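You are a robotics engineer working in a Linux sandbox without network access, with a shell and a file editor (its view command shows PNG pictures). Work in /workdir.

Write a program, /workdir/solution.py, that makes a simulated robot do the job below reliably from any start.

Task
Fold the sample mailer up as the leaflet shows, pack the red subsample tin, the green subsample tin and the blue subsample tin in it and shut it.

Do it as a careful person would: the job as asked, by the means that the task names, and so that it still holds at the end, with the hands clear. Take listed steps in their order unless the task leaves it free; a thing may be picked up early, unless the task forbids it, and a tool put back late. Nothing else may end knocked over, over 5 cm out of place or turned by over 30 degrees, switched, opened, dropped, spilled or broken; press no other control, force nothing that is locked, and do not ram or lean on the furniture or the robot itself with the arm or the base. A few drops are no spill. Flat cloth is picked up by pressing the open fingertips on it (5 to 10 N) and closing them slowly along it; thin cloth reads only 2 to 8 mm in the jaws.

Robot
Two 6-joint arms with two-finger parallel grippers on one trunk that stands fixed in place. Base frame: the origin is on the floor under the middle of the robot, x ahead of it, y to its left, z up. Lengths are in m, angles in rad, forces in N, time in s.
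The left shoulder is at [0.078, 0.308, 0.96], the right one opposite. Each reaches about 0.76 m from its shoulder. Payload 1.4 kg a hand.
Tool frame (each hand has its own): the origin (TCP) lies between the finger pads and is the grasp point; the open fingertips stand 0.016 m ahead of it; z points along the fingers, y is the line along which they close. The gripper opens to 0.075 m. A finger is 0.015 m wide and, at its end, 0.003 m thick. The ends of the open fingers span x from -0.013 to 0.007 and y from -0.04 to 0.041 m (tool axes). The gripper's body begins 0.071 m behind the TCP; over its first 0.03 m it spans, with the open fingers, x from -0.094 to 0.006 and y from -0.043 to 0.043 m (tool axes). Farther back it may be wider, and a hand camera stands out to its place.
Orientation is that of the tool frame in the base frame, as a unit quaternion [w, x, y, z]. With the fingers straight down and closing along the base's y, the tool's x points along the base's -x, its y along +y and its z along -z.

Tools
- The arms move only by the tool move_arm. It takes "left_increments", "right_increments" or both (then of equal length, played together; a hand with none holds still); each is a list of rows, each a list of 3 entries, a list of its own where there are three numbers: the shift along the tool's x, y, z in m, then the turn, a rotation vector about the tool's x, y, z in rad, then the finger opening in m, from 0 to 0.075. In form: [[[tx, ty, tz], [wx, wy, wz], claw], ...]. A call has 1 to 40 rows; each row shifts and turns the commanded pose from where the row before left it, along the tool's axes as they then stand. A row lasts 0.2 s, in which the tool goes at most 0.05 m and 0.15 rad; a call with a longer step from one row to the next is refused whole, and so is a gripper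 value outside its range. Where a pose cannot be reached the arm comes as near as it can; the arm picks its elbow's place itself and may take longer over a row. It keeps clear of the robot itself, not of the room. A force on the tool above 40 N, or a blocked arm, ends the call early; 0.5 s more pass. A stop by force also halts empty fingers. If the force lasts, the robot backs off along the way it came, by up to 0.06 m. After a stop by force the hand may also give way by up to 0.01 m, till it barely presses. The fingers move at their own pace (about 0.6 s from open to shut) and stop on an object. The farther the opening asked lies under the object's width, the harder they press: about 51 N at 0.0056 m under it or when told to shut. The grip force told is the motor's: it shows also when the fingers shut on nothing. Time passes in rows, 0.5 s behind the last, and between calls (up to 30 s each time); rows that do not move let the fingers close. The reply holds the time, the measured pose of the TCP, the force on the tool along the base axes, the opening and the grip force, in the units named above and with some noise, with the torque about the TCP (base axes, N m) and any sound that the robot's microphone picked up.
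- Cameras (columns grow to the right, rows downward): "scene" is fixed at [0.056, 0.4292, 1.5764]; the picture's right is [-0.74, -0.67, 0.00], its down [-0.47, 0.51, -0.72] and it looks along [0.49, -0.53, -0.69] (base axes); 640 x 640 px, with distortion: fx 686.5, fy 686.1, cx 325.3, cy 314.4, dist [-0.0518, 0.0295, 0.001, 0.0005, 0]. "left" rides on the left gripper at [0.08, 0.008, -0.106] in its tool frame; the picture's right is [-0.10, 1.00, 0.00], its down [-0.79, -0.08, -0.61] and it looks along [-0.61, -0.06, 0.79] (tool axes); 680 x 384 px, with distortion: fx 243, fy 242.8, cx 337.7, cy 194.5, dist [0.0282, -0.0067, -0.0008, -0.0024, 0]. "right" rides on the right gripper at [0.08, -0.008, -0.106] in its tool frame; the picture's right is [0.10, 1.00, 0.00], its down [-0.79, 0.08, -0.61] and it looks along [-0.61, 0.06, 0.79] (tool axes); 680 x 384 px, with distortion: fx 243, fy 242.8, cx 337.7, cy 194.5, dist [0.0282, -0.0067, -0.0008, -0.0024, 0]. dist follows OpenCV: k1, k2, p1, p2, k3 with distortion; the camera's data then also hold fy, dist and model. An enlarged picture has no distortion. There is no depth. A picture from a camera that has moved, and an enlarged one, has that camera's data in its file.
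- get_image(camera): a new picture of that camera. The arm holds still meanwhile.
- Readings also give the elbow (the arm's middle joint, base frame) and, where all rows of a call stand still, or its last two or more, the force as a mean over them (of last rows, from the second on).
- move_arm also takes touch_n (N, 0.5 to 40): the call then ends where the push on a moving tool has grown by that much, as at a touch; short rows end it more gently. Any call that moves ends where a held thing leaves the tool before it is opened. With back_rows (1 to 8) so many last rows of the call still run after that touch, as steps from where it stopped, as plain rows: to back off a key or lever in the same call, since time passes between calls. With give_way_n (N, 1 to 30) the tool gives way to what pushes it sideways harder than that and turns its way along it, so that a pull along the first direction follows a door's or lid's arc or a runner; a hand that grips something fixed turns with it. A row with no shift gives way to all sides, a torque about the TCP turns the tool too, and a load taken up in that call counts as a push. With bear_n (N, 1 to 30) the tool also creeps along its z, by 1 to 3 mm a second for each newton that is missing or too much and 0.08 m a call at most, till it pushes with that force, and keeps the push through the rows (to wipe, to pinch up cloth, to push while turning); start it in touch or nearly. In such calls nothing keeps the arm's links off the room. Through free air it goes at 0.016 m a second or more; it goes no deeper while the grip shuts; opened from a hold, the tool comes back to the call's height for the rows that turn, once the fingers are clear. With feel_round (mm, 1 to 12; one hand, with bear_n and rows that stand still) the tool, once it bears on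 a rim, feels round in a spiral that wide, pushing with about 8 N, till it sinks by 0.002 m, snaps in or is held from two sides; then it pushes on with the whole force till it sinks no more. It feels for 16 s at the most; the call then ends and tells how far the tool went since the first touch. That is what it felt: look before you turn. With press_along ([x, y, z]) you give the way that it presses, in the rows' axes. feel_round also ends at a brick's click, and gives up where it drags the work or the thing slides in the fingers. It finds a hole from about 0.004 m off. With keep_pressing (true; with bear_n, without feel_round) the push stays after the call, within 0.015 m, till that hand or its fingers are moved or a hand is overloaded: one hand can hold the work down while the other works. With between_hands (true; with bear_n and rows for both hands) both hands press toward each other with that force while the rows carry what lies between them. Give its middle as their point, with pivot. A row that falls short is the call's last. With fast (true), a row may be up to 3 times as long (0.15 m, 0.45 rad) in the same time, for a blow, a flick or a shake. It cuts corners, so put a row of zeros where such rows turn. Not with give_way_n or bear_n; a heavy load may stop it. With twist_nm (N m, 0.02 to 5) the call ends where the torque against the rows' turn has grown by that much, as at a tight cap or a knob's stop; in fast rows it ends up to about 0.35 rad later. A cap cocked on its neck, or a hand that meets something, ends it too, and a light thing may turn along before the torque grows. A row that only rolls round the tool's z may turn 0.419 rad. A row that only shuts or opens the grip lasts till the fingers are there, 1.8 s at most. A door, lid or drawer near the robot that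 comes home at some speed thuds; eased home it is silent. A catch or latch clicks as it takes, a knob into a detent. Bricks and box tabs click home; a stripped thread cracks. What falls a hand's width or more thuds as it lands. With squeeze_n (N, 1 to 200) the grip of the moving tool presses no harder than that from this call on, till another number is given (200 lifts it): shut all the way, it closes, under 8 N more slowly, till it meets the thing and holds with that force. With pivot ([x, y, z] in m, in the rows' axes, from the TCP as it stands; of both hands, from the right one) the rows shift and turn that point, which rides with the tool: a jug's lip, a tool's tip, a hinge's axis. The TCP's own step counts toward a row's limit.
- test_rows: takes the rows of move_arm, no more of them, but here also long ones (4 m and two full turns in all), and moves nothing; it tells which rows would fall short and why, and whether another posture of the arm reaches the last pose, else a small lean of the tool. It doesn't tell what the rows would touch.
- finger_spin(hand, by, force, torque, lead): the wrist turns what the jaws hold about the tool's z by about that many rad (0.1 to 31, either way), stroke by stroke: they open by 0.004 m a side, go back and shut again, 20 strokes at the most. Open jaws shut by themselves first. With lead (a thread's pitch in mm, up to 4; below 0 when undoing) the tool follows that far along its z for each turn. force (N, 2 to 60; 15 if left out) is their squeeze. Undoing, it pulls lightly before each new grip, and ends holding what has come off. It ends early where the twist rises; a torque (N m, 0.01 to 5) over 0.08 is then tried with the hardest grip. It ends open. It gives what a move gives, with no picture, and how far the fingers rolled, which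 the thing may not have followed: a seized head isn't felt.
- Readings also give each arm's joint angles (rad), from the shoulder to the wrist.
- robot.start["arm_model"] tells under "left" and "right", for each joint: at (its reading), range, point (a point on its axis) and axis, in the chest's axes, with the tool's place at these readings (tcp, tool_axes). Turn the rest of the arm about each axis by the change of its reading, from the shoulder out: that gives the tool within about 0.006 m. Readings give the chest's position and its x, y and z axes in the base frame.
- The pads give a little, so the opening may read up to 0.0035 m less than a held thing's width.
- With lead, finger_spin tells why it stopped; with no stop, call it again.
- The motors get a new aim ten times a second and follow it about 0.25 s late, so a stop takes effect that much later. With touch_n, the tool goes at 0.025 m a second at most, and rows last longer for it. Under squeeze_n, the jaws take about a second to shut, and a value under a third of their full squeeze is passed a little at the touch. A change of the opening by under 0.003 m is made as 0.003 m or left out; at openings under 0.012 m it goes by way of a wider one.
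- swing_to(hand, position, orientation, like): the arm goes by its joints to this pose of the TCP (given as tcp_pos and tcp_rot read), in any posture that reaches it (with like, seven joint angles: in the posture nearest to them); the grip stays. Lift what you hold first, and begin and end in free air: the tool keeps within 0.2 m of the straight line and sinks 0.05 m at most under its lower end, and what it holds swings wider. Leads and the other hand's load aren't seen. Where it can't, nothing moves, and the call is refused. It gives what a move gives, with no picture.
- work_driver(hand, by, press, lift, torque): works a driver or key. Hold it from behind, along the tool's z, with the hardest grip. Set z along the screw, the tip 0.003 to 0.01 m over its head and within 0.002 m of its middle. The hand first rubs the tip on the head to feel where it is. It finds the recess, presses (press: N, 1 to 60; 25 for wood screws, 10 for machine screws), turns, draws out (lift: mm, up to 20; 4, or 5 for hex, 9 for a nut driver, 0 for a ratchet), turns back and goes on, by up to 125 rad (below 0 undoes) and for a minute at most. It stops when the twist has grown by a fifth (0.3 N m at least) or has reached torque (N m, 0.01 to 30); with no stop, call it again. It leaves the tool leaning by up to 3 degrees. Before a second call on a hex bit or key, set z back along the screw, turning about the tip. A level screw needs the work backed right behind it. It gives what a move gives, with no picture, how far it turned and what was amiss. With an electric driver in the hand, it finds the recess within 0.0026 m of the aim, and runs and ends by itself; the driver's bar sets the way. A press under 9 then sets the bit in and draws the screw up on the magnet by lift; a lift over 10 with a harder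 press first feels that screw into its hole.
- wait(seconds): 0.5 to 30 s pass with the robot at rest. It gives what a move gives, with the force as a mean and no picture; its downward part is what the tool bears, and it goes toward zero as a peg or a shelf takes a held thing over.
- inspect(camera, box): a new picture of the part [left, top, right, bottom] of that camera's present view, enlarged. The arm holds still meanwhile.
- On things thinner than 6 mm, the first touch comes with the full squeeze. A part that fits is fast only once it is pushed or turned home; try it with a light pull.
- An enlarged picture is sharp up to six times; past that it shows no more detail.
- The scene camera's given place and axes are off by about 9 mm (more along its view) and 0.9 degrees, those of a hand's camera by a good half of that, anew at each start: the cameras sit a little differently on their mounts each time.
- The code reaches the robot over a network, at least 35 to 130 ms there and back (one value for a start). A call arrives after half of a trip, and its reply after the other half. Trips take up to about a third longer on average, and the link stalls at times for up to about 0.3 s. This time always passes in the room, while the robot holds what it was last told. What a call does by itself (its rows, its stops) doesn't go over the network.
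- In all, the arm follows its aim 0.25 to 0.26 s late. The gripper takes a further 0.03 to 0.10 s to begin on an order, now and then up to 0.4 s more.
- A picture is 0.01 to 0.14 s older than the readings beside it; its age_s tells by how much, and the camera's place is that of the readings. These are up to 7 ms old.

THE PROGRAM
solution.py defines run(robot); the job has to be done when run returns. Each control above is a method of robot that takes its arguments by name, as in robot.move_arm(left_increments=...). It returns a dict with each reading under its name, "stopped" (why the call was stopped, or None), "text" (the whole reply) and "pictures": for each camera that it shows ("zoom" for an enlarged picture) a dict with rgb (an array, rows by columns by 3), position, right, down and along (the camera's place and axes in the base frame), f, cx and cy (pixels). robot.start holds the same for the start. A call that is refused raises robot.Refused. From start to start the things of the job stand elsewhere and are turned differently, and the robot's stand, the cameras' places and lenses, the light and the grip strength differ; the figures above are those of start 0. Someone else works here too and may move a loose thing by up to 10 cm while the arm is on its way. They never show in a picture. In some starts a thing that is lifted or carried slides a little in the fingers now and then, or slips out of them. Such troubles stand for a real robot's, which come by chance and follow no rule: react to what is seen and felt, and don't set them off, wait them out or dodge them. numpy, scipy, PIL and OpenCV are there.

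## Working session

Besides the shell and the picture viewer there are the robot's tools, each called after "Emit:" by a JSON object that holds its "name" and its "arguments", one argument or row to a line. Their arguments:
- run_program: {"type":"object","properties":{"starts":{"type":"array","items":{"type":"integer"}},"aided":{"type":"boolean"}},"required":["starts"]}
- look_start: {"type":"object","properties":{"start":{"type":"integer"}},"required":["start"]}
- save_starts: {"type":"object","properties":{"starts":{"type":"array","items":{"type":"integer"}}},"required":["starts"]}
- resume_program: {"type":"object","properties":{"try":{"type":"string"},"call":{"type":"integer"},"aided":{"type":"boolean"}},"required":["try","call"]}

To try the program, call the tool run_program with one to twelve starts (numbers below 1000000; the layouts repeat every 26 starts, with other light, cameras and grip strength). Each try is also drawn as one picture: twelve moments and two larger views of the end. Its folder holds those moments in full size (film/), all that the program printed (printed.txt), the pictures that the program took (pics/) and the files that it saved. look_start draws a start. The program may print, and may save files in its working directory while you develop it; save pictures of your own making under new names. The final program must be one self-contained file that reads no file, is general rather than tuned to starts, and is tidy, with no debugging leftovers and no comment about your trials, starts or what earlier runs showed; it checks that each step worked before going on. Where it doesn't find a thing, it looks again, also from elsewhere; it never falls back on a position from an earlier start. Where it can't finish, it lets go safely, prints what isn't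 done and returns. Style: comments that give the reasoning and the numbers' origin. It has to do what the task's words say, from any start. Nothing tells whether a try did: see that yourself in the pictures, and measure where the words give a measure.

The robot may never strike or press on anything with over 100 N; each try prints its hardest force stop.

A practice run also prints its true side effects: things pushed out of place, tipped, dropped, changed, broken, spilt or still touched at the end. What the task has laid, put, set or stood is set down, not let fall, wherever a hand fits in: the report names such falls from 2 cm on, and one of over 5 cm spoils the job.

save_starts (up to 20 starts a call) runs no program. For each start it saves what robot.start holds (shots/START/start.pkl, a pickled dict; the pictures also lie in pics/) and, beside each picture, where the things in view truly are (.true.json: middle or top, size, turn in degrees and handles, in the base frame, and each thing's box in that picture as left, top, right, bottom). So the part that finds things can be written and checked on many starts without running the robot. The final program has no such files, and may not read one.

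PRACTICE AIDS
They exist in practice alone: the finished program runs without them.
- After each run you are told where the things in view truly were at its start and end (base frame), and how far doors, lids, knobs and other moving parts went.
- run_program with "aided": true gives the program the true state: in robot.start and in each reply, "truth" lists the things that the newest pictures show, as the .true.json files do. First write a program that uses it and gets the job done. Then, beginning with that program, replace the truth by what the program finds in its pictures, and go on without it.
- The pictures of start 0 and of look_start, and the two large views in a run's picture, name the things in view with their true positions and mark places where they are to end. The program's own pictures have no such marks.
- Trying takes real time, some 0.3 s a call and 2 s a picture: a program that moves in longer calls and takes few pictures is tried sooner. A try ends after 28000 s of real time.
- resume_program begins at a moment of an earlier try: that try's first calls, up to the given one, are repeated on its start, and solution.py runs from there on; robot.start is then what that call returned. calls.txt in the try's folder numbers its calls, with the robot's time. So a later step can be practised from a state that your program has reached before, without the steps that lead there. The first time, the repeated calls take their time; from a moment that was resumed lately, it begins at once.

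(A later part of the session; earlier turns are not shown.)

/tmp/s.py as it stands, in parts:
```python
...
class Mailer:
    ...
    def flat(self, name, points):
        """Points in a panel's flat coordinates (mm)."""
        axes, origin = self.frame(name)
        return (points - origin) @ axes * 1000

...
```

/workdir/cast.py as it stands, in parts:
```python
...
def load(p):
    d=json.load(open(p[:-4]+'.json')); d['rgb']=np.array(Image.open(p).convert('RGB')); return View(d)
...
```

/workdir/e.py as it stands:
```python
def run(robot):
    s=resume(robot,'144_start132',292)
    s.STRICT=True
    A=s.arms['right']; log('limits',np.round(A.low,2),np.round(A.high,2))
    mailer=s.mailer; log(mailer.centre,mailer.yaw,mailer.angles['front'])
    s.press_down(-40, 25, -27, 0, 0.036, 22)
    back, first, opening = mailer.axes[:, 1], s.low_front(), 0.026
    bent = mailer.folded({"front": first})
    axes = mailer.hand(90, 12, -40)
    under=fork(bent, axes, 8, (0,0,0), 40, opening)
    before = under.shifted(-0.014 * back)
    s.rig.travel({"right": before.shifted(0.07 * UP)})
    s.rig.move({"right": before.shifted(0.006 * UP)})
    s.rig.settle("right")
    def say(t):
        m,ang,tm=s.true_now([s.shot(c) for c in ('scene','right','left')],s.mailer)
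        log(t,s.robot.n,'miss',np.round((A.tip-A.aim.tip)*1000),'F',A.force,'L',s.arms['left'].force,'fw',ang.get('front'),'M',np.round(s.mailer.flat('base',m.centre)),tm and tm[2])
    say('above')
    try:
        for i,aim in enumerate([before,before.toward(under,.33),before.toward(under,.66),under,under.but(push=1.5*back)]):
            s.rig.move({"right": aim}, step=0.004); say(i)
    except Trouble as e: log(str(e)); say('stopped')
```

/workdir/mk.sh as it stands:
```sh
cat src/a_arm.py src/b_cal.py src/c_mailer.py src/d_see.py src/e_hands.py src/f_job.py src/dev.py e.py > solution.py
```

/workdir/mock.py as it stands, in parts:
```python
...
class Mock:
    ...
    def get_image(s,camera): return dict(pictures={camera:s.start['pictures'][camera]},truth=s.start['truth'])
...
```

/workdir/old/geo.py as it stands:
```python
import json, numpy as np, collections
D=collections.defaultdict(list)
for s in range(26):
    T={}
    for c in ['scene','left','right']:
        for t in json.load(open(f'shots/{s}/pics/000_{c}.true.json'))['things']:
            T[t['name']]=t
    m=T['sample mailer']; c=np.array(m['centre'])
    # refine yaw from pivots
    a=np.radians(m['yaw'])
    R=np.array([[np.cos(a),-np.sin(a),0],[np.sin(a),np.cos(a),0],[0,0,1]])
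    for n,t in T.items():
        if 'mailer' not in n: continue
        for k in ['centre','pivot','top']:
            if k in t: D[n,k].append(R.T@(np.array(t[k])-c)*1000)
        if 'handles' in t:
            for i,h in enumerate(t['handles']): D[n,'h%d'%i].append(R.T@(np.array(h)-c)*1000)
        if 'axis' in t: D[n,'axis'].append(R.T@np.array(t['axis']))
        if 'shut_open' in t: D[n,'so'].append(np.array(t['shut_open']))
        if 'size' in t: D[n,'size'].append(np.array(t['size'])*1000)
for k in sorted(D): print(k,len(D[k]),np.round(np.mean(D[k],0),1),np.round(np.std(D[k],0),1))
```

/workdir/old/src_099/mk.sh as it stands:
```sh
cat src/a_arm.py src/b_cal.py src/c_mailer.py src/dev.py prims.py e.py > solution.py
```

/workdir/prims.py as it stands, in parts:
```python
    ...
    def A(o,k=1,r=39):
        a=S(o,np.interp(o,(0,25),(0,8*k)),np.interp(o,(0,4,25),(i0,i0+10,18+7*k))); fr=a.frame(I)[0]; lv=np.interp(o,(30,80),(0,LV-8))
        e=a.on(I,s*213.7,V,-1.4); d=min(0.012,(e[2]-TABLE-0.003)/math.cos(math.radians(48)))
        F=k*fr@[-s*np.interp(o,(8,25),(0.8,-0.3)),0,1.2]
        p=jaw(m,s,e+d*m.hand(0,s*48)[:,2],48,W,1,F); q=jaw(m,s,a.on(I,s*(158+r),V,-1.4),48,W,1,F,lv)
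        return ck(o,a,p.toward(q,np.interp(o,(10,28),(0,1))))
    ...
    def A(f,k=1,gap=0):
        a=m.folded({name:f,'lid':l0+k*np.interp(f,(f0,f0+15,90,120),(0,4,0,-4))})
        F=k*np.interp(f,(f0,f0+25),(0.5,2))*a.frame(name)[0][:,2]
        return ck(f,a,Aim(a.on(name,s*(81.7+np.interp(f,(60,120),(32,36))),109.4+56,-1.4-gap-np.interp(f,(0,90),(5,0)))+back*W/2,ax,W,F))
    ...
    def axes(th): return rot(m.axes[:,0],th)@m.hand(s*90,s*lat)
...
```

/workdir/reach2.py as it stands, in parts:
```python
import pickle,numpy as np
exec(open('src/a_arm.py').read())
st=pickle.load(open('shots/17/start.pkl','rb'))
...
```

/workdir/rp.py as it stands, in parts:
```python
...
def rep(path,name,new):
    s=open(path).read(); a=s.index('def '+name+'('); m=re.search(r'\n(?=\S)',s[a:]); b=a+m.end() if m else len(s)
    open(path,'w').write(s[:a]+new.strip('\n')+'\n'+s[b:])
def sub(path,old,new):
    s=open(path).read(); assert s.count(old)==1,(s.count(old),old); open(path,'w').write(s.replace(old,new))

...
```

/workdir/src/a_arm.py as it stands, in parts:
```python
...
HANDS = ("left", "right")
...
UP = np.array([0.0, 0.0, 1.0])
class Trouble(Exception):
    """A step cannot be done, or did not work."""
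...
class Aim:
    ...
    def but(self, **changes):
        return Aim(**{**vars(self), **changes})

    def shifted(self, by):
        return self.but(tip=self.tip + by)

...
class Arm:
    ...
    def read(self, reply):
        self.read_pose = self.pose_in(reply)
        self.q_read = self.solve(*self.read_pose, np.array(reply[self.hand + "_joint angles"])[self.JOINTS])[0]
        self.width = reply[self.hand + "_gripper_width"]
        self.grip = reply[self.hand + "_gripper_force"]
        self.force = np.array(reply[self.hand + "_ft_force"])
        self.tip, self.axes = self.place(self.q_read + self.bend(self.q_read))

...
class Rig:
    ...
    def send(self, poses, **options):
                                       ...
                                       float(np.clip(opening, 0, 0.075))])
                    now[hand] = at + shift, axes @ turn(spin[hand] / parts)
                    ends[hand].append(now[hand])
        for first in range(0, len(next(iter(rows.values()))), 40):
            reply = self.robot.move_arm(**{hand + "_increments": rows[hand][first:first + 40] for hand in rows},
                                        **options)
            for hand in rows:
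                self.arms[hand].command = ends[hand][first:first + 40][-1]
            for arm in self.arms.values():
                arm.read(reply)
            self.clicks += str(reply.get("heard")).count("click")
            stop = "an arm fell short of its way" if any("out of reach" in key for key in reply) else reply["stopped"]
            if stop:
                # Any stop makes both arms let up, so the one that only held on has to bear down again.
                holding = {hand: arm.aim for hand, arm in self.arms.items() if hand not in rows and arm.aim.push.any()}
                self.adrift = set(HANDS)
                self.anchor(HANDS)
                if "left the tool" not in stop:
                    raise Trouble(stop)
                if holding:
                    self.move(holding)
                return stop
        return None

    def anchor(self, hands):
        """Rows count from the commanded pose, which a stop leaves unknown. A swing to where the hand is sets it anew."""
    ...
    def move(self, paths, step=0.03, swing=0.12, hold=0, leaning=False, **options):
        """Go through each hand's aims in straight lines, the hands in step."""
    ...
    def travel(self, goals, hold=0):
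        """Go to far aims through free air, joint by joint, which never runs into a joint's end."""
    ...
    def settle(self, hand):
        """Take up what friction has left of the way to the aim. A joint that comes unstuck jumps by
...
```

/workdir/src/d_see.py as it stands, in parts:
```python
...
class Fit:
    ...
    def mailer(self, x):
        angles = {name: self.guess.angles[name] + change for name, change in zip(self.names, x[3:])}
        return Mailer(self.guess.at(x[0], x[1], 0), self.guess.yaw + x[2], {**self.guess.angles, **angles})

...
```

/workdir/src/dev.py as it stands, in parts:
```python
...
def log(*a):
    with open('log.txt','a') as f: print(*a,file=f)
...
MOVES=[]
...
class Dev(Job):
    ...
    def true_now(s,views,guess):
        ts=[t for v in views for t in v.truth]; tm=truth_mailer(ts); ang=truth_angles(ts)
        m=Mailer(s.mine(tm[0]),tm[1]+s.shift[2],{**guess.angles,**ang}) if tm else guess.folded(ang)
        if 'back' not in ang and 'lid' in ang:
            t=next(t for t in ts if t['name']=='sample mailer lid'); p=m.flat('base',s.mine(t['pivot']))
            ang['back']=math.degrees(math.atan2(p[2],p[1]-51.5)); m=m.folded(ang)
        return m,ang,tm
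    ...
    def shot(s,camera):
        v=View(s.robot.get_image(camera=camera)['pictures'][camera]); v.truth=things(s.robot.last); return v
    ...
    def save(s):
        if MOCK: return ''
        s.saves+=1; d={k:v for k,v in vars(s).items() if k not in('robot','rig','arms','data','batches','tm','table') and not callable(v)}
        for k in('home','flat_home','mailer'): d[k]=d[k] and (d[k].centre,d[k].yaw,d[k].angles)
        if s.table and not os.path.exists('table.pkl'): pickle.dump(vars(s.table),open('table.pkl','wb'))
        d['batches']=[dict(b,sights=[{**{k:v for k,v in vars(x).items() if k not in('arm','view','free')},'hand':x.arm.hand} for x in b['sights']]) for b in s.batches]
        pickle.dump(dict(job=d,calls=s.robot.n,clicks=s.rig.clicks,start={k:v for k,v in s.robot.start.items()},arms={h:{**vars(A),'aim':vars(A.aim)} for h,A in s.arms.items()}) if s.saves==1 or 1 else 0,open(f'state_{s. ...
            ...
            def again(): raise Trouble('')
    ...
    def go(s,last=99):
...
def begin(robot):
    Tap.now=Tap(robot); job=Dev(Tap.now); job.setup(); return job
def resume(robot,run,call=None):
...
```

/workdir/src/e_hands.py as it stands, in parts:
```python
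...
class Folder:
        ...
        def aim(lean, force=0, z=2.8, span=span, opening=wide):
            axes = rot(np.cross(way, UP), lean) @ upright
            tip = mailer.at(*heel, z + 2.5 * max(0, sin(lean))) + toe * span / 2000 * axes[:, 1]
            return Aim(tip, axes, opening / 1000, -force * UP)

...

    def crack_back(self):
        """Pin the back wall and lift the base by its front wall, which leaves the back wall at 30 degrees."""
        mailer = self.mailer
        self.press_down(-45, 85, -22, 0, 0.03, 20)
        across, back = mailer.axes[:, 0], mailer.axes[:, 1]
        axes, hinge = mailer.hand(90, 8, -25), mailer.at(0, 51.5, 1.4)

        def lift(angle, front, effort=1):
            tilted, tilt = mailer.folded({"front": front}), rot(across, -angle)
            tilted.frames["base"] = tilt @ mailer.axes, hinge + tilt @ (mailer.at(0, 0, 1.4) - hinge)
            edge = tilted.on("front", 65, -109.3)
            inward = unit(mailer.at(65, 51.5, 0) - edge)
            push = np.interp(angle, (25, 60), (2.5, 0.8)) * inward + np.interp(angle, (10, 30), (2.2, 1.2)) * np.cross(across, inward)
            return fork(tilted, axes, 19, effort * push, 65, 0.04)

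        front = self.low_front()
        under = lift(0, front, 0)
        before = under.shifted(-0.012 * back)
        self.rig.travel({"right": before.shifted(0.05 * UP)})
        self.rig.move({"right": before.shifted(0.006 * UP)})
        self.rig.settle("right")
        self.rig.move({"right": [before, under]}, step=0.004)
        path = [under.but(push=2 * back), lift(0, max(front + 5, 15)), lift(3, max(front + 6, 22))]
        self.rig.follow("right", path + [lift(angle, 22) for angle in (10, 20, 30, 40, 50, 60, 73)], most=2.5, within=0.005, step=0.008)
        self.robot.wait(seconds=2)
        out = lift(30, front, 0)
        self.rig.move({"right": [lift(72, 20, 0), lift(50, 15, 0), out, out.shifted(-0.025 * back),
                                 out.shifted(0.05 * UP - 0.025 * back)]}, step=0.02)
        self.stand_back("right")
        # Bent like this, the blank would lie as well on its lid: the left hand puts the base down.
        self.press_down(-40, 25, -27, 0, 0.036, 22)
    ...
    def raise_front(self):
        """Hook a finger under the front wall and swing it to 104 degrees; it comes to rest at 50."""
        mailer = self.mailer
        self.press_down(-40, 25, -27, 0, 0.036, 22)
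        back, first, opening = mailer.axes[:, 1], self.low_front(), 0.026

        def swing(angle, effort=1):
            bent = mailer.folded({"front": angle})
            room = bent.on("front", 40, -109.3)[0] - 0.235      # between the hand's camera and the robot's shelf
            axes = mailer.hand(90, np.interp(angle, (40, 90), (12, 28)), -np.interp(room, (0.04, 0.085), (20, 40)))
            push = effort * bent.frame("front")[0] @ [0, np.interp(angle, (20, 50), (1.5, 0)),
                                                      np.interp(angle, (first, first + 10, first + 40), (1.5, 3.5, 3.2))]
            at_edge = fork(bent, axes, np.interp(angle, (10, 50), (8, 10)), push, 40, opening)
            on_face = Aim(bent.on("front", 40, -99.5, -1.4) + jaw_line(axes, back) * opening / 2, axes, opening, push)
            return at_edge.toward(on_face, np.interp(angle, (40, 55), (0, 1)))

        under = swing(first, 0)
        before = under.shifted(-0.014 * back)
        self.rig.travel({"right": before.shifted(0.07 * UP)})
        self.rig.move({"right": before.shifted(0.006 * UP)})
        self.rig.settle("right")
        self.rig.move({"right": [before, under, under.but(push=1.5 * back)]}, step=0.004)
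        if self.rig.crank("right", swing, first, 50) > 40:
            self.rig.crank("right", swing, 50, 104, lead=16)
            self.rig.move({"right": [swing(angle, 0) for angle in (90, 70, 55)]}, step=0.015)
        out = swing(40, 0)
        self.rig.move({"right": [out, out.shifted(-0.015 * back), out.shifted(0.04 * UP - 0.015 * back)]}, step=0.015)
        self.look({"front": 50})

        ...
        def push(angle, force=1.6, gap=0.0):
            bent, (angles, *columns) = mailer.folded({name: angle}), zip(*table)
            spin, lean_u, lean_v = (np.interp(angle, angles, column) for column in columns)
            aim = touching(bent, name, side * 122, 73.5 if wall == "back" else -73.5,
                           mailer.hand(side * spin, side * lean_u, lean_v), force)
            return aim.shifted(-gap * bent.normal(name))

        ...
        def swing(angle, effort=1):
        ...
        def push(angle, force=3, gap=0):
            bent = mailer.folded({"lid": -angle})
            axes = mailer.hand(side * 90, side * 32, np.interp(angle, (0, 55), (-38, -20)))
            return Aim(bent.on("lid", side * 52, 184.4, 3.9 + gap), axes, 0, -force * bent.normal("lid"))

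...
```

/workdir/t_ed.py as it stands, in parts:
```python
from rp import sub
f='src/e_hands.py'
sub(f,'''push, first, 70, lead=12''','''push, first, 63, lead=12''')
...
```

Emit:
{"name": "resume_program", "arguments": {
  "try": "144_start132",
  "call": 292,
  "aided": true
}}

```text
start 132: the program ran to its end; ended at 502 s after 30 calls; force stops 3, the hardest at 40 N; side effects: mailer is still touched; picture: runs/145_start132/film.png
truly, at the start (base frame, m): sample mailer middle [0.401, -0.128, 0.741], turned -103.0 degrees; subsample tin middle [0.583, 0.07, 0.749], turned -150.0 degrees; sample mailer inside top [0.405, -0.129, 0.743], turned -103.0 degrees; subsample tin middle [0.53, 0.172, 0.749], turned 168.0 degrees; subsample tin middle [0.588, -0.329, 0.749], turned 92.0 degrees; sample mailer right front ear middle [0.298, -0.219, 0.741], turned to -0.0 degrees (shut 90.0, open 0.0); sample mailer right outer wall middle [0.373, -0.247, 0.741], turned to -0.0 degrees (shut 90.0, open 0.0); sample mailer right wall top middle [0.365, -0.279, 0.741], turned to -0.0 degrees (shut 90.0, open 0.0); sample mailer right inner wall middle [0.358, -0.309, 0.741], turned to -0.0 degrees (shut 90.0, open 0.0); sample mailer front wall middle [0.323, -0.11, 0.741], turned to 0.0 degrees (shut 90.0, open 0.0); sample mailer right back ear middle [0.452, -0.256, 0.741], turned to 0.0 degrees (shut 90.0, open 0.0); sample mailer back wall middle [0.479, -0.147, 0.741], turned to -0.0 degrees (shut 90.0, open 0.0); sample mailer right lid wing middle [0.533, -0.265, 0.741], turned to 0.0 degrees (shut 90.0, open 0.0); sample mailer left front ear middle [0.35, 0.0, 0.741], turned to -0.0 degrees (shut 90.0, open 0.0); sample mailer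 lid middle [0.556, -0.165, 0.741], turned to -0.0 degrees (shut 90.0, open 0.0); sample mailer left outer wall middle [0.429, -0.009, 0.741], turned to -0.0 degrees (shut 90.0, open 0.0)
truly, at the end (base frame, m): sample mailer middle [0.441, -0.033, 0.741], turned -86.0 degrees; subsample tin middle [0.607, 0.243, 0.749], turned -132.0 degrees; sample mailer inside top [0.445, -0.033, 0.743], turned -86.0 degrees; subsample tin middle [0.522, 0.325, 0.749], turned -174.0 degrees; subsample tin middle [0.588, -0.329, 0.749], turned 92.0 degrees; sample mailer front wall middle [0.361, -0.039, 0.745], turned to 7.6 degrees (shut 90.0, open 0.0); sample mailer back wall middle [0.518, -0.027, 0.756], turned to 29.8 degrees (shut 90.0, open 0.0); sample mailer right front ear middle [0.371, -0.151, 0.745], turned to 0.1 degrees (shut 90.0, open 0.0); sample mailer left outer wall middle [0.432, 0.089, 0.742], turned to 0.6 degrees (shut 90.0, open 0.0); sample mailer left back ear middle [0.508, 0.085, 0.756], turned to 1.3 degrees (shut 90.0, open 0.0); sample mailer left wall top middle [0.43, 0.122, 0.742], turned to -0.7 degrees (shut 90.0, open 0.0); sample mailer left front ear middle [0.354, 0.073, 0.745], turned to 0.0 degrees (shut 90.0, open 0.0); sample mailer lid middle [0.586, -0.022, 0.795], turned to -0.3 degrees (shut 90.0, open 0.0); sample mailer right outer wall middle [0.45, -0.155, 0.742], turned to 0.1 degrees (shut 90.0, open 0.0); sample mailer left lid wing middle [0.579, 0.081, 0.795], turned to 0.5 degrees (shut 90.0, open 0.0); sample mailer left inner wall middle [0.427, 0.152, 0.749], turned to 13.3 degrees (shut 90.0, open 0.0)
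truly, parts that move: sample mailer right front ear turns from 90 (shut) to 0 (open) degrees: -0 at the start, -0 to 0.1 on the way, 0.1 at the end; sample mailer right outer wall turns from 90 (shut) to 0 (open) degrees: -0 at the start, -0.1 to 1.8 on the way, 0.1 at the end; sample mailer right wall top turns from 90 (shut) to 0 (open) degrees: -0 at the start, -0.8 to 2.6 on the way, -0.8 at the end; sample mailer right inner wall turns from 90 (shut) to 0 (open) degrees: -0 at the start, -0 to 38.1 on the way, 13 at the end; sample mailer front wall turns from 90 (shut) to 0 (open) degrees: 0 at the start, 0 to 19.6 on the way, 7.6 at the end; sample mailer right back ear turns from 90 (shut) to 0 (open) degrees: 0 at the start, 0 to 0.6 on the way, 0.5 at the end; sample mailer back wall turns from 90 (shut) to 0 (open) degrees: -0 at the start, -0 to 75 on the way, 29.8 at the end; sample mailer right lid wing turns from 90 (shut) to 0 (open) degrees: 0 at the start, 0 to 0.4 on the way, 0.4 at the end
```

```bash
cd /workdir && cat runs/145_start132/log.txt | cut -c1-400; ls runs/145_start132/pics
```

```text
limits [-2.58 -1.54  0.03 -1.54  0.03 -2.06] [3.02 2.06 3.05 1.54 3.11 2.06]
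[ 0.44323385 -0.03617113  0.74      ] -86.13511690492317 7.329634798516635
above 302 miss [-1. -4. -4.] F [ 2.9  1.3 -4.8] L [-2.5 -0.4 25.5] fw 7.6 M [ 1. -1. -1.] 0
0 306 miss [ 0. -3.  0.] F [-4.4 -2.6 13. ] L [-2.4 -0.6 25.5] fw 7.6 M [ 1. -1. -1.] 0
1 310 miss [-2.  1.  0.] F [-9.  -3.8  7.7] L [-2.4  0.3 26.7] fw 7.6 M [ 1. -1. -1.] 0
2 314 miss [-5.  2.  1.] F [-3.  -0.7  1.2] L [0.2 0.  2.5] fw 7.6 M [ 1. -1. -1.] 0
3 318 miss [-9.  1.  1.] F [-6.1  0.1  2.5] L [0.6 0.1 2.3] fw 7.6 M [ 1. -1. -1.] 0
4 322 miss [-2. -1.  3.] F [-1.4 -2.2  0.1] L [ 0.5 -1.1  2. ] fw 7.6 M [ 1. -1. -1.] 0
334_zoom.json
334_zoom.png
342_scene.json
342_scene.png
343_right.json
343_right.png
344_left.json
344_left.png
346_scene.json
346_scene.png
347_right.json
347_right.png
348_left.json
348_left.png
350_scene.json
350_scene.png
351_right.json
351_right.png
352_left.json
352_left.png
354_scene.json
354_scene.png
355_right.json
355_right.png
356_left.json
356_left.png
358_scene.json
358_scene.png
359_right.json
359_right.png
360_left.json
360_left.png
362_scene.json
362_scene.png
363_right.json
363_right.png
364_left.json
364_left.png
```

```bash
cd /workdir && sed -n 292,330p runs/145_start132/calls.txt | tr '\n' ';'; python3 - <<'E'
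from PIL import Image
d='runs/145_start132/pics/'
M=Image.new('RGB',(1320,372*2))
for i,n in enumerate(['351_right','355_right']):
    M.paste(Image.open(d+n+'.png').resize((660,372)),(660*i,0))
for i,n in enumerate(['350_scene','354_scene']):
    M.paste(Image.open(d+n+'.png').crop((170,200,600,442)).resize((660,372)),(660*i,372))
M.point(lambda v:int(255*(v/255)**0.8)).save('v/m.png')
E
```

```text
292 477.7 s inspect;293 482.5 s move_arm;294 484.5 s move_arm;295 487.3 s move_arm;296 492.5 s move_arm;297 494.0 s move_arm;298 494.8 s move_arm;299 495.6 s move_arm;300 495.6 s get_image;301 495.7 s get_image;302 495.7 s get_image;303 496.7 s move_arm;304 496.7 s get_image;305 496.8 s get_image;306 496.9 s get_image;307 497.8 s move_arm;308 497.9 s get_image;309 498.4 s get_image;310 498.5 s get_image;311 499.6 s move_arm;312 499.6 s get_image;313 499.7 s get_image;314 499.7 s get_image;315 500.7 s move_arm;316 500.8 s get_image;317 500.8 s get_image;318 500.9 s get_image;319 501.8 s move_arm;320 501.8 s get_image;321 501.9 s get_image;322 501.9 s get_image;
```

View /workdir/v/m.png

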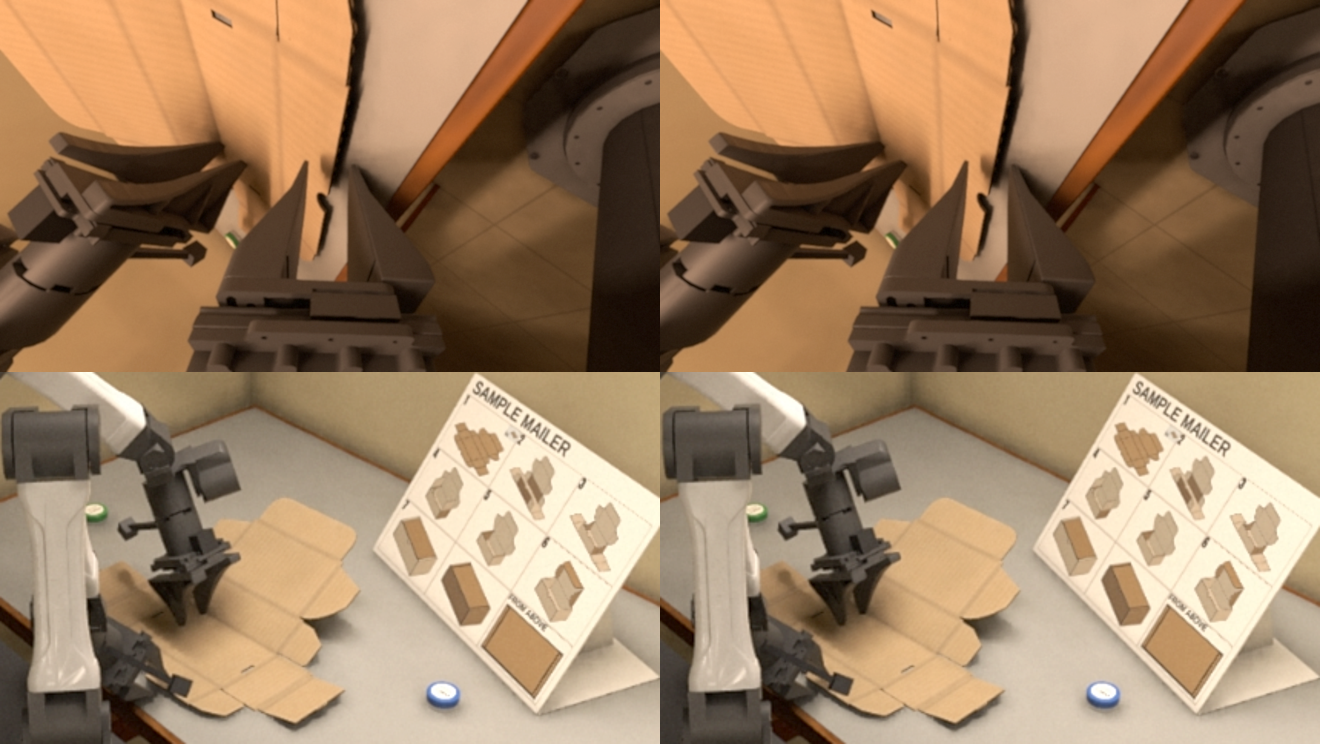

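```bash
cd /workdir && python3 - <<'E'
s=open('e.py').read()
s=s.replace("""        m,ang,tm=s.true_now([s.shot(c) for c in ('scene','right','left')],s.mailer)
        log(t,s.robot.n,'miss',np.round((A.tip-A.aim.tip)*1000),'F',A.force,'L',s.arms['left'].force,'fw',ang.get('front'),'M',np.round(s.mailer.flat('base',m.centre)),tm and tm[2])
""","""        r=s.robot.last
        log(t,s.robot.n,'miss',np.round((A.tip-A.aim.tip)*1000),'F',A.force,'L',s.arms['left'].force,s.arms['left'].tip.round(4),{k:v for k,v in r.items() if not k.startswith(('left_','right_','chest','truth','text','pictures'))})
        for c in range(3):
            r=s.robot.get_image(camera='right'); log('   img',r.get('left_ft_force'),r.get('right_ft_force'),{k:v for k,v in r.items() if not k.startswith(('left_','right_','chest','truth','text','pictures'))})
""")
open('e.py','w').write(s)
E
sh mk.sh
```

```text
(no output)
```

Emit:
{"name": "resume_program", "arguments": {
  "try": "144_start132",
  "call": 292,
  "aided": true
}}

```text
start 132: the program ran to its end; ended at 502 s after 22 calls; force stops 1, the hardest at 40 N; side effects: mailer is still touched; picture: runs/146_start132/film.png
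truly, at the start (base frame, m): sample mailer middle [0.401, -0.128, 0.741], turned -103.0 degrees; subsample tin middle [0.583, 0.07, 0.749], turned -150.0 degrees; sample mailer inside top [0.405, -0.129, 0.743], turned -103.0 degrees; subsample tin middle [0.53, 0.172, 0.749], turned 168.0 degrees; subsample tin middle [0.588, -0.329, 0.749], turned 92.0 degrees; sample mailer right front ear middle [0.298, -0.219, 0.741], turned to -0.0 degrees (shut 90.0, open 0.0); sample mailer right outer wall middle [0.373, -0.247, 0.741], turned to -0.0 degrees (shut 90.0, open 0.0); sample mailer right wall top middle [0.365, -0.279, 0.741], turned to -0.0 degrees (shut 90.0, open 0.0); sample mailer right inner wall middle [0.358, -0.309, 0.741], turned to -0.0 degrees (shut 90.0, open 0.0); sample mailer front wall middle [0.323, -0.11, 0.741], turned to 0.0 degrees (shut 90.0, open 0.0); sample mailer right back ear middle [0.452, -0.256, 0.741], turned to 0.0 degrees (shut 90.0, open 0.0); sample mailer back wall middle [0.479, -0.147, 0.741], turned to -0.0 degrees (shut 90.0, open 0.0); sample mailer right lid wing middle [0.533, -0.265, 0.741], turned to 0.0 degrees (shut 90.0, open 0.0); sample mailer left front ear middle [0.35, 0.0, 0.741], turned to -0.0 degrees (shut 90.0, open 0.0); sample mailer lid middle [0.556, -0.165, 0.741], turned to -0.0 degrees (shut 90.0, open 0.0); sample mailer left outer wall middle [0.429, -0.009, 0.741], turned to -0.0 degrees (shut 90.0, open 0.0)
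truly, at the end (base frame, m): sample mailer middle [0.441, -0.033, 0.741], turned -86.0 degrees; subsample tin middle [0.607, 0.243, 0.749], turned -132.0 degrees; sample mailer inside top [0.445, -0.033, 0.743], turned -86.0 degrees; subsample tin middle [0.522, 0.325, 0.749], turned -174.0 degrees; subsample tin middle [0.588, -0.329, 0.749], turned 92.0 degrees; sample mailer front wall middle [0.361, -0.039, 0.745], turned to 7.6 degrees (shut 90.0, open 0.0); sample mailer back wall middle [0.518, -0.027, 0.756], turned to 29.8 degrees (shut 90.0, open 0.0); sample mailer left outer wall middle [0.432, 0.089, 0.742], turned to 0.6 degrees (shut 90.0, open 0.0); sample mailer right front ear middle [0.371, -0.151, 0.745], turned to 0.1 degrees (shut 90.0, open 0.0); sample mailer left back ear middle [0.508, 0.085, 0.756], turned to 1.3 degrees (shut 90.0, open 0.0); sample mailer left wall top middle [0.43, 0.122, 0.742], turned to -0.7 degrees (shut 90.0, open 0.0); sample mailer left front ear middle [0.354, 0.073, 0.745], turned to 0.0 degrees (shut 90.0, open 0.0); sample mailer lid middle [0.586, -0.022, 0.795], turned to -0.3 degrees (shut 90.0, open 0.0); sample mailer left lid wing middle [0.579, 0.081, 0.795], turned to 0.5 degrees (shut 90.0, open 0.0); sample mailer left inner wall middle [0.427, 0.152, 0.749], turned to 13.3 degrees (shut 90.0, open 0.0); sample mailer right outer wall middle [0.45, -0.155, 0.742], turned to 0.1 degrees (shut 90.0, open 0.0)
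truly, parts that move: sample mailer right front ear turns from 90 (shut) to 0 (open) degrees: -0 at the start, -0 to 0.1 on the way, 0.1 at the end; sample mailer right outer wall turns from 90 (shut) to 0 (open) degrees: -0 at the start, -0 to 0.1 on the way, 0.1 at the end; sample mailer right wall top turns from 90 (shut) to 0 (open) degrees: -0 at the start, -0.8 to -0 on the way, -0.8 at the end; sample mailer right inner wall turns from 90 (shut) to 0 (open) degrees: -0 at the start, -0 to 13 on the way, 13 at the end; sample mailer front wall turns from 90 (shut) to 0 (open) degrees: 0 at the start, 0 to 7.6 on the way, 7.6 at the end; sample mailer right back ear turns from 90 (shut) to 0 (open) degrees: 0 at the start, 0 to 0.5 on the way, 0.5 at the end; sample mailer back wall turns from 90 (shut) to 0 (open) degrees: -0 at the start, -0 to 29.8 on the way, 29.8 at the end; sample mailer right lid wing turns from 90 (shut) to 0 (open) degrees: 0 at the start, 0 to 0 on the way, 0 at the end
```

```bash
cd /workdir && cat runs/146_start132/log.txt | cut -c1-420
```

```text
limits [-2.58 -1.54  0.03 -1.54  0.03 -2.06] [3.02 2.06 3.05 1.54 3.11 2.06]
[ 0.44323385 -0.03617113  0.74      ] -86.13511690492317 7.329634798516635
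above 301 miss [-2. -4. -2.] F [ 2.   2.4 -4.1] L [-1.6 -1.1 25.7] [0.4641 0.0061 0.7456] {'stopped': None, 'time': 497.3, "right joints allow a turn about the tool's z of": [3.142, -0.873], 'stops so far': '3, the hardest at 40 N'}
   img None None {'stopped': None, 'taken': ''}
   img None None {'stopped': None, 'taken': ''}
   img None None {'stopped': None, 'taken': ''}
0 305 miss [-0. -5.  0.] F [-12.7   0.1  20.3] L [-1.1 -1.5 26.3] [0.4644 0.006  0.7457] {'stopped': None, 'time': 498.4, "right joints allow a turn about the tool's z of": [3.142, -0.524], 'stops so far': '3, the hardest at 40 N'}
   img None None {'stopped': None, 'taken': ''}
   img None None {'stopped': None, 'taken': ''}
   img None None {'stopped': None, 'taken': ''}
  STOP 309 row 2 (right hand): force at 40 N (the readin
   swing 310 l [ 0 -1  1] 0.8
   swing 311 r [0 0 0] 0.7
stopped in row 2 (right hand): the force on the tool passed its limit at 40 N (the readings are from after the stop); the commanded pose is now the measured one
stopped 311 miss [0. 0. 0.] F [0.4 1.3 2. ] L [1.7 0.4 3.8] [4.689e-01 4.000e-04 7.516e-01] {'stopped': None, 'time': 501.4, 'stops so far': '4, the hardest at 40 N'}
   img None None {'stopped': None, 'taken': ''}
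   img None None {'stopped': None, 'taken': ''}
   img None None {'stopped': None, 'taken': ''}
```

```bash
cd /workdir && python3 - <<'E'
import pickle,glob,numpy as np,re
np.set_printoptions(precision=0,suppress=True,linewidth=200)
big=[];rows=[];rf=[]
for d in sorted(glob.glob('runs/1[2-4][0-9]_*')):
    try: M=pickle.load(open(d+'/moves.pkl','rb')); L=open(d+'/log.txt').read().split('\n')
    except: continue
    b=[(m['call'],m['h'][0],m['by'][-1],np.round(m['tip']*1000)) for m in M if np.linalg.norm(m['tip'])>0.04]
    if b: print('BIG',d,len(b),b[:3])
    looks=[(int(l.split()[0]),l) for l in L if re.match(r'   \d+ M',l)]
    for i,m in enumerate(M):
        if m['h']=='right' and m['kw'].get('step')==0.004 and m['by'][-1] in('crack_back','raise_front'):
            nxt=next((l for c,l in looks if c>m['call']),'')
            prv=[re.search(r'fw=(-?\d+)',l) for c,l in looks if c<m['call']]; prv=[p for p in prv if p]
            a=re.search(r'bw=(-?\d+)' if m['by'][-1]=='crack_back' else r'fw=(-?\d+)',nxt)
            (rows if m['by'][-1]=='crack_back' else rf).append((d[5:],m['call'],int(prv[-1].group(1)) if prv else None,m['tip']*1000,m['F'],int(a.group(1)) if a else None))
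for name,R,ok in(('crack_back',rows,20),('raise_front',rf,40)):
    print(name,len(R),'failed',sum(r[-1] is None or r[-1]<ok for r in R))
    for r in R:
        if r[-1] is None or r[-1]<ok or np.linalg.norm(r[4])>11: print('  ',*r)
    print(' ok fw',np.bincount([max(r[2] or 0,0) for r in R if r[-1] and r[-1]>=ok]))
E
```

```text
BIG runs/132_start51 7 [(825, 'r', 'tuck_in', array([13., 22., 32.])), (826, 'r', 'tuck_in', array([24., 26., 43.])), (827, 'r', 'tuck_in', array([26., 27., 45.]))]
BIG runs/144_start132 4 [(206, 'l', 'lift_holder', array([ 29., -19., 100.])), (207, 'l', 'press_down', array([ 34., -27., 100.])), (261, 'l', 'lift_holder', array([ 29., -20., 106.]))]
crack_back 68 failed 11
   121_start30 187 7 [0. 6. 0.] [-6. -2.  2.] 2
   121_start39 177 7 [-10.   5.  -1.] [-10.  -2.   9.] 2
   121_start39 200 57 [9. 7. 2.] [-3. -1.  1.] 2
   121_start39 223 48 [ 7.  6. -1.] [-2. -2.  0.] 10
   121_start39 246 50 [8. 7. 2.] [-3. -3.  1.] 11
   123_start56 187 6 [-10.   5.  -0.] [-9. -2.  8.] 7
   125_start54 180 6 [-9.  4. -1.] [-9. -3.  8.] 31
   128_start37 149 5 [1. 3. 1.] [-5. -4.  3.] 6
   128_start48 172 6 [-9. -0. -0.] [-8. -3.  9.] 0
   128_start48 206 10 [-10.   1.  -0.] [-9. -4.  9.] 33
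   128_start49 176 7 [-10.   2.  -0.] [-9. -4.  7.] 32
   132_start81 180 7 [-8.  6. -1.] [-8. -3.  7.] 25
   132_start91 175 7 [-10.   3.  -0.] [-9. -3. 10.] 2
   132_start91 216 10 [3. 4. 3.] [-4. -4.  2.] 2
   132_start91 256 11 [2. 3. 2.] [-3. -3.  2.] 18
   141_start108 202 6 [-9.  5.  1.] [-8. -3.  8.] 30
   141_start111 172 7 [-10.   0.   0.] [-10.  -4.   8.] 31
   141_start120 211 7 [-12.   0.  -1.] [-9. -3.  8.] 31
   144_start120 207 7 [-12.   0.  -1.] [-9. -4.  7.] 30
   144_start133 157 6 [-11.   0.  -0.] [-9. -4.  9.] 32
   144_start135 172 6 [-10.   0.  -0.] [-9. -4.  9.] 31
 ok fw [ 0  0  0  0  3  5 20 20  4  1  1  1  0  0  0  0  1  0  0  0  0  0  0  0  0  0  0  1]
raise_front 62 failed 6
   128_start44 259 12 [-2.  6.  0.] [-5. -2.  4.] 9
   128_start44 275 9 [-14.  -2.  -2.] [-16.  -4.  15.] 9
   128_start44 290 9 [-2.  5. -1.] [-9. -3.  6.] 9
   144_start132 218 12 [-7. 10.  7.] [-3. -3.  2.] 13
   144_start132 235 13 [-3.  9.  5.] [-3. -2.  3.] 14
   144_start132 250 14 [-2. 10.  4.] [-4. -2.  2.] 14
   144_start133 193 10 [-12.  -0.   0.] [-18.  -5.  16.] 51
 ok fw [ 0  0  0  0  0  0  0  0 12 18 16  4  4  2]
```

```bash
cd /workdir && python3 - <<'E'
import pickle,glob,numpy as np,collections
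R=collections.defaultdict(list)
for d in sorted(glob.glob('runs/1[2-4][0-9]_*')):
    try: M=pickle.load(open(d+'/moves.pkl','rb'))
    except: continue
    for m in M:
        if 'push' in m and np.linalg.norm(m['push'])>=12 and not m['stop']:
            p=m['push']; R[(m['by'][-1],round(np.linalg.norm(p)))].append(-m['F']@p/np.linalg.norm(p))
for k,v in sorted(R.items()): print(k,len(v),np.round(np.percentile(v,[0,2,10,50,90,100]),1))
E
grep -n "robot.wait" src/*.py | wc -l; grep -n "def wait" -A8 mock.py; grep -n "ft_force" mock.py
```

```text
('hold_wall', 18) 271 [14.4 14.9 17.3 19.5 21.9 26.1]
('press_down', 20) 124 [18.5 19.5 21.4 23.3 25.2 26.8]
('press_down', 22) 74 [ 2.6 23.  23.8 25.1 27.  27.6]
('press_rim', 14) 52 [15.8 15.9 16.5 17.6 18.6 20.9]
('pry', 14) 366 [13.  14.  14.7 16.8 19.2 21.3]
('pry', 18) 126 [ 9.4 11.2 12.4 14.8 17.  18.9]
('raise_back', 13) 56 [ 7.   8.3 10.6 12.9 17.2 19.3]
('raise_back', 18) 56 [13.6 16.9 17.9 20.1 23.2 25.3]
('raise_back', 22) 55 [23.6 24.6 25.  26.7 28.6 30. ]
('send', 18) 58 [ 7.9 10.2 12.3 19.1 22.9 23.5]
10
40:    def wait(s,seconds): s.t+=seconds; return s.rep
41-    def inspect(s,camera,box): return dict(pictures={'zoom':s.start['pictures'][camera]},truth=s.start['truth'])
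42-    def get_image(s,camera): return dict(pictures={camera:s.start['pictures'][camera]},truth=s.start['truth'])
43-found={}; LOW=[]; last={}
44-def note(key,val,txt):
45-    if key not in found or val<found[key][0]: found[key]=(val,txt)
46-_cf=G['Arm'].command_for; _fold=G['Mailer'].folded; _init=G['Aim'].__init__
47-def command_for(arm,aim):
48-    r=_cf(arm,aim); st=[f.name for f in traceback.extract_stack()]; fn=[n for n in st[st.index('attempt')+2:] if n not in('move','_logged','command_for','<lambda>','<dictcomp>')] if 'attempt' in st else ['?']
```

```bash
cd /workdir && cp -r src old/src_146 && cat rp.py | head -30 && python3 - <<'E'
from rp import *
sub('src/a_arm.py','''            for arm in self.arms.values():
                arm.read(reply)
            self.clicks += str(reply.get("heard")).count("click")
            stop = "an arm fell short of its way" if any("out of reach" in key for key in reply) else reply["stopped"]
            if stop:
                # Any stop makes both arms let up, so the one that only held on has to bear down again.
                holding = {hand: arm.aim for hand, arm in self.arms.items() if hand not in rows and arm.aim.push.any()}
                self.adrift = set(HANDS)
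                self.anchor(HANDS)
                if "left the tool" not in stop:
                    raise Trouble(stop)
                if holding:
                    self.move(holding)
                return stop
        return None
''','''            stop = self.heed(reply, rows)
            if stop:
                return stop
        return None

    def wait(self, seconds):
        self.heed(self.robot.wait(seconds=seconds), ())

    def heed(self, reply, moved):
        """Take in a reply. The only stop that is no trouble is that of a thing leaving the fingers."""
        for arm in self.arms.values():
            arm.read(reply)
        self.clicks += str(reply.get("heard")).count("click")
        stop = "an arm fell short of its way" if any("out of reach" in key for key in reply) else reply["stopped"]
        holding = {hand: arm.aim for hand, arm in self.arms.items() if hand not in moved and arm.aim.push.any()}
        if not stop and any(aim.push[2] < -17 and self.arms[hand].force[2] < 5 for hand, aim in holding.items()):
            stop = "the holding hand has let up"    # as after an overload between calls, which no reply tells
        if stop:
            self.adrift = set(HANDS)
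            self.anchor(HANDS)
            if "left the tool" not in stop:
                raise Trouble(stop)
            if holding:     # any stop makes both arms let up
                self.move(holding)
        return stop
''')
import re
s=open('src/e_hands.py').read()
s=re.sub(r'self\.robot\.wait\(seconds=(\d+)\)',r'self.rig.wait(\1)',s); open('src/e_hands.py','w').write(s)
sub('src/e_hands.py','''    def crack_back(self):
''','''    def slip_under(self, under):
        """Slide the right hand's near finger along the table to an aim under the front wall.

        Pushed tip first, a finger that bears on the table jams there, so then it goes a little higher.
        """
        arm, back = self.arms["right"], self.mailer.axes[:, 1]
        before = under.shifted(-0.013 * back)
        self.rig.travel({"right": before.shifted(0.06 * UP)})
        self.rig.move({"right": before.shifted(0.006 * UP)})
        self.rig.settle("right")
        for up in (0, 0.0015, 0.003):
            self.rig.move({"right": before.shifted(up * UP)}, step=0.004)
            if arm.force[2] < 7:    # in free air it reads up to 4 N
                self.rig.move({"right": under.shifted(up * UP)}, step=0.004)
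                if (under.tip - arm.tip) @ back < 0.007:
                    return

    def crack_back(self):
''')
sub('src/e_hands.py','''        before = under.shifted(-0.012 * back)
        self.rig.travel({"right": before.shifted(0.05 * UP)})
        self.rig.move({"right": before.shifted(0.006 * UP)})
        self.rig.settle("right")
        self.rig.move({"right": [before, under]}, step=0.004)
''','''        self.slip_under(under)
''')
sub('src/e_hands.py','''        under = swing(first, 0)
        before = under.shifted(-0.014 * back)
        self.rig.travel({"right": before.shifted(0.07 * UP)})
        self.rig.move({"right": before.shifted(0.006 * UP)})
        self.rig.settle("right")
        self.rig.move({"right": [before, under, under.but(push=1.5 * back)]}, step=0.004)
''','''        self.slip_under(swing(first, 0))
        self.rig.move({"right": self.arms["right"].aim.but(push=1.5 * back)})
''')
E
sed -n 1,42p mock.py
```

```text
import re
def rep(path,name,new):
    s=open(path).read(); a=s.index('def '+name+'('); m=re.search(r'\n(?=\S)',s[a:]); b=a+m.end() if m else len(s)
    open(path,'w').write(s[:a]+new.strip('\n')+'\n'+s[b:])
def sub(path,old,new):
    s=open(path).read(); assert s.count(old)==1,(s.count(old),old); open(path,'w').write(s.replace(old,new))

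def method(path,name,new):
    s=open(path).read()
    a=s.index('    def '+name+'('); m=re.search(r'\n\n(?=    def |    # --|\ndef )|\n*\Z',s[a:]); s=s[:a]+new.strip('\n')+s[a+m.start():]
    open(path,'w').write(s)
"""python3 mock.py starts [opts]: v verbose, c clearances, f full calibration aims, x=..,y=..,w=.. home"""
import sys,pickle,json,os,copy,traceback
src=open('solution.py').read(); geo=open('geo.py').read(); os.makedirs('/tmp/mock',exist_ok=True); os.chdir('/tmp/mock'); G={}; exec(compile(src,'solution.py','exec'),G); exec(geo,G)
import numpy as np
from scipy.spatial.transform import Rotation as Rot
from scipy.spatial import cKDTree
opt=dict((a.split('=')+[1])[:2] for a in sys.argv[2:])
G['log']=lambda *a:None
class Mock:
    class Refused(Exception): pass
    def __init__(s,n):
        s.start=pickle.load(open(f'/workdir/shots/{n}/start.pkl','rb')); s.verbose='v' in opt; s.full='f' in opt
        s.start['truth']=json.load(open(f'/workdir/shots/{n}/pics/000_scene.true.json'))['things']; s.start['pictures']['zoom']=s.start['pictures']['left']
        s.K={h:G['Arm'](s.start,h) for h in ('left','right')}; s.q={h:s.K[h].zero.copy() for h in s.K}; s.qc=copy.deepcopy(s.q)
        s.cmd={h:(np.array(s.start[h+'_tcp_pos']),s.K[h].read_pose[1]) for h in s.K}; s.rep=dict(s.start); s.n=0; s.t=0; s.rows=0
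    def move_arm(s,**kw):
        s.n+=1; s.rep=dict(s.rep); name=[f.name for f in traceback.extract_stack()]
        for h in s.K:
            rows=kw.get(h+'_increments')
            if not rows: continue
            p,R=s.cmd[h]
            for t,w,g in rows:
                assert np.linalg.norm(t)<=0.05 and np.linalg.norm(w)<=0.15
                p=p+R@t; R=R@Rot.from_rotvec(w).as_matrix()
            s.q[h]=job.arms[h].q.copy()
            s.cmd[h]=(p,R); a,A=s.K[h].chain(s.q[h])[:2]
            s.rep[h+'_tcp_pos']=a.tolist(); s.rep[h+'_tcp_rot']=Rot.from_matrix(A).as_quat()[[3,0,1,2]].tolist(); s.rep[h+'_gripper_width']=0.041 if ('pick_tin' in name or 'carry' in name) and g==0 else g
            s.rep[h+'_joint angles']=np.insert(s.q[h],2,0).tolist(); n=len(rows)
        s.rep['heard']='click' if any(f.f_code.co_name=='latch' and f.f_locals.get('lean')==24 for f,_ in traceback.walk_stack(None)) else None
        s.t+=n*0.2+0.6; s.rep['time']=s.t; s.rows+=n
        return s.rep
    def noisy(s,j,g,expected):
        if 'n' not in opt or j.stage<2: return g
        r=np.random.default_rng([int(opt['n']),s.n,j.layout]); h=j.flat_home if j.stage<4 else j.home; k=1 if j.holder else 1.6
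        if j.stage<4 and j.holder and not expected: return g
        a={n:g.angles[n]+r.uniform(-5,5) for n in expected if not any(n.startswith(x) and 'wing' not in n for x in j.latched)}
        if j.stage in(4,5) and 'back' not in expected: a['back']=r.uniform(68,92)
        if j.stage in(9,) and 'lid' not in expected: a['lid']=r.uniform(-24,-12)
        return G['Mailer'](h.at(*(k*r.uniform(-11,11,2)),0),h.yaw+k*r.uniform(-1,1)*(7 if j.stage<4 else 3),{**g.angles,**a})
    def wait(s,seconds): s.t+=seconds; return s.rep
    def inspect(s,camera,box): return dict(pictures={'zoom':s.start['pictures'][camera]},truth=s.start['truth'])
    def get_image(s,camera): return dict(pictures={camera:s.start['pictures'][camera]},truth=s.start['truth'])
```

```bash
cd /workdir && python3 - <<'E'
from rp import *
sub('mock.py',"s.rep[h+'_joint angles']=np.insert(s.q[h],2,0).tolist(); n=len(rows)","s.rep[h+'_joint angles']=np.insert(s.q[h],2,0).tolist(); n=len(rows); s.rep[h+'_ft_force']=(-job.arms[h].aim.push).tolist()")
E
cat > e.py <<'E'
def run(robot): begin(robot).go()
E
sh mk.sh && python3 mock.py 2,0,4 | tail -8
cat > e.py <<'E'
def run(robot):
    s=resume(robot,'144_start132',292)
    s.go(3)
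    for m in MOVES:
        if 'slip_under' in m['by']: log(m['call'],m['by'][-1],np.round(m['tip']*1000),m['F'])
E
sh mk.sh
```

```text
2 ok calls 473 time 1052 rows 3378 pics 102
0 ok calls 472 time 1045 rows 3350 pics 102
4 ok calls 478 time 1052 rows 3364 pics 100
```

Emit:
{"name": "resume_program", "arguments": {
  "try": "144_start132",
  "call": 292,
  "aided": true
}}

```text
start 132: the program ran to its end; ended at 603 s after 75 calls; force stops 0; side effects: none; picture: runs/147_start132/film.png
truly, at the start (base frame, m): sample mailer middle [0.401, -0.128, 0.741], turned -103.0 degrees; subsample tin middle [0.583, 0.07, 0.749], turned -150.0 degrees; sample mailer inside top [0.405, -0.129, 0.743], turned -103.0 degrees; subsample tin middle [0.53, 0.172, 0.749], turned 168.0 degrees; subsample tin middle [0.588, -0.329, 0.749], turned 92.0 degrees; sample mailer right front ear middle [0.298, -0.219, 0.741], turned to -0.0 degrees (shut 90.0, open 0.0); sample mailer right outer wall middle [0.373, -0.247, 0.741], turned to -0.0 degrees (shut 90.0, open 0.0); sample mailer right wall top middle [0.365, -0.279, 0.741], turned to -0.0 degrees (shut 90.0, open 0.0); sample mailer right inner wall middle [0.358, -0.309, 0.741], turned to -0.0 degrees (shut 90.0, open 0.0); sample mailer front wall middle [0.323, -0.11, 0.741], turned to 0.0 degrees (shut 90.0, open 0.0); sample mailer right back ear middle [0.452, -0.256, 0.741], turned to 0.0 degrees (shut 90.0, open 0.0); sample mailer back wall middle [0.479, -0.147, 0.741], turned to -0.0 degrees (shut 90.0, open 0.0); sample mailer right lid wing middle [0.533, -0.265, 0.741], turned to 0.0 degrees (shut 90.0, open 0.0); sample mailer left front ear middle [0.35, 0.0, 0.741],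 turned to -0.0 degrees (shut 90.0, open 0.0); sample mailer lid middle [0.556, -0.165, 0.741], turned to -0.0 degrees (shut 90.0, open 0.0); sample mailer left outer wall middle [0.429, -0.009, 0.741], turned to -0.0 degrees (shut 90.0, open 0.0)
truly, at the end (base frame, m): sample mailer middle [0.44, -0.032, 0.742], turned -77.0 degrees; subsample tin middle [0.607, 0.243, 0.749], turned -132.0 degrees; sample mailer inside top [0.444, -0.031, 0.743], turned -77.0 degrees; subsample tin middle [0.522, 0.325, 0.749], turned -174.0 degrees; subsample tin middle [0.588, -0.329, 0.749], turned 92.0 degrees; sample mailer left lid wing middle [0.459, 0.078, 0.849], turned to 0.4 degrees (shut 90.0, open 0.0); sample mailer left inner wall middle [0.399, 0.149, 0.748], turned to 13.2 degrees (shut 90.0, open 0.0); sample mailer right front ear middle [0.398, -0.157, 0.763], turned to 0.3 degrees (shut 90.0, open 0.0); sample mailer left wall top middle [0.406, 0.119, 0.742], turned to -0.7 degrees (shut 90.0, open 0.0); sample mailer right inner wall middle [0.481, -0.213, 0.749], turned to 13.0 degrees (shut 90.0, open 0.0); sample mailer right lid wing middle [0.505, -0.123, 0.849], turned to -2.5 degrees (shut 90.0, open 0.0); sample mailer left front ear middle [0.348, 0.062, 0.762], turned to 0.0 degrees (shut 90.0, open 0.0); sample mailer right wall top middle [0.475, -0.183, 0.742], turned to -0.0 degrees (shut 90.0, open 0.0); sample mailer left outer wall middle [0.413, 0.087, 0.742], turned to 0.1 degrees (shut 90.0, open 0.0); sample mailer left back ear middle [0.477, 0.087, 0.77], turned to -36.1 degrees (shut 90.0, open 0.0); sample mailer right outer wall middle [0.467, -0.152, 0.742], turned to 0.7 degrees (shut 90.0, open 0.0)
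truly, parts that move: sample mailer right front ear turns from 90 (shut) to 0 (open) degrees: -0 at the start, -0 to 0.3 on the way, 0.3 at the end; sample mailer right outer wall turns from 90 (shut) to 0 (open) degrees: -0 at the start, -0 to 2.8 on the way, 0.7 at the end; sample mailer right wall top turns from 90 (shut) to 0 (open) degrees: -0 at the start, -0.8 to -0 on the way, -0 at the end; sample mailer right inner wall turns from 90 (shut) to 0 (open) degrees: -0 at the start, -0 to 13 on the way, 13 at the end; sample mailer front wall turns from 90 (shut) to 0 (open) degrees: 0 at the start, 0 to 103.7 on the way, 50.9 at the end; sample mailer right back ear turns from 90 (shut) to 0 (open) degrees: 0 at the start, -71.2 to 0.5 on the way, -36.1 at the end; sample mailer back wall turns from 90 (shut) to 0 (open) degrees: -0 at the start, -0 to 160.5 on the way, 95.3 at the end; sample mailer right lid wing turns from 90 (shut) to 0 (open) degrees: 0 at the start, -20.7 to 27 on the way, -2.5 at the end
```

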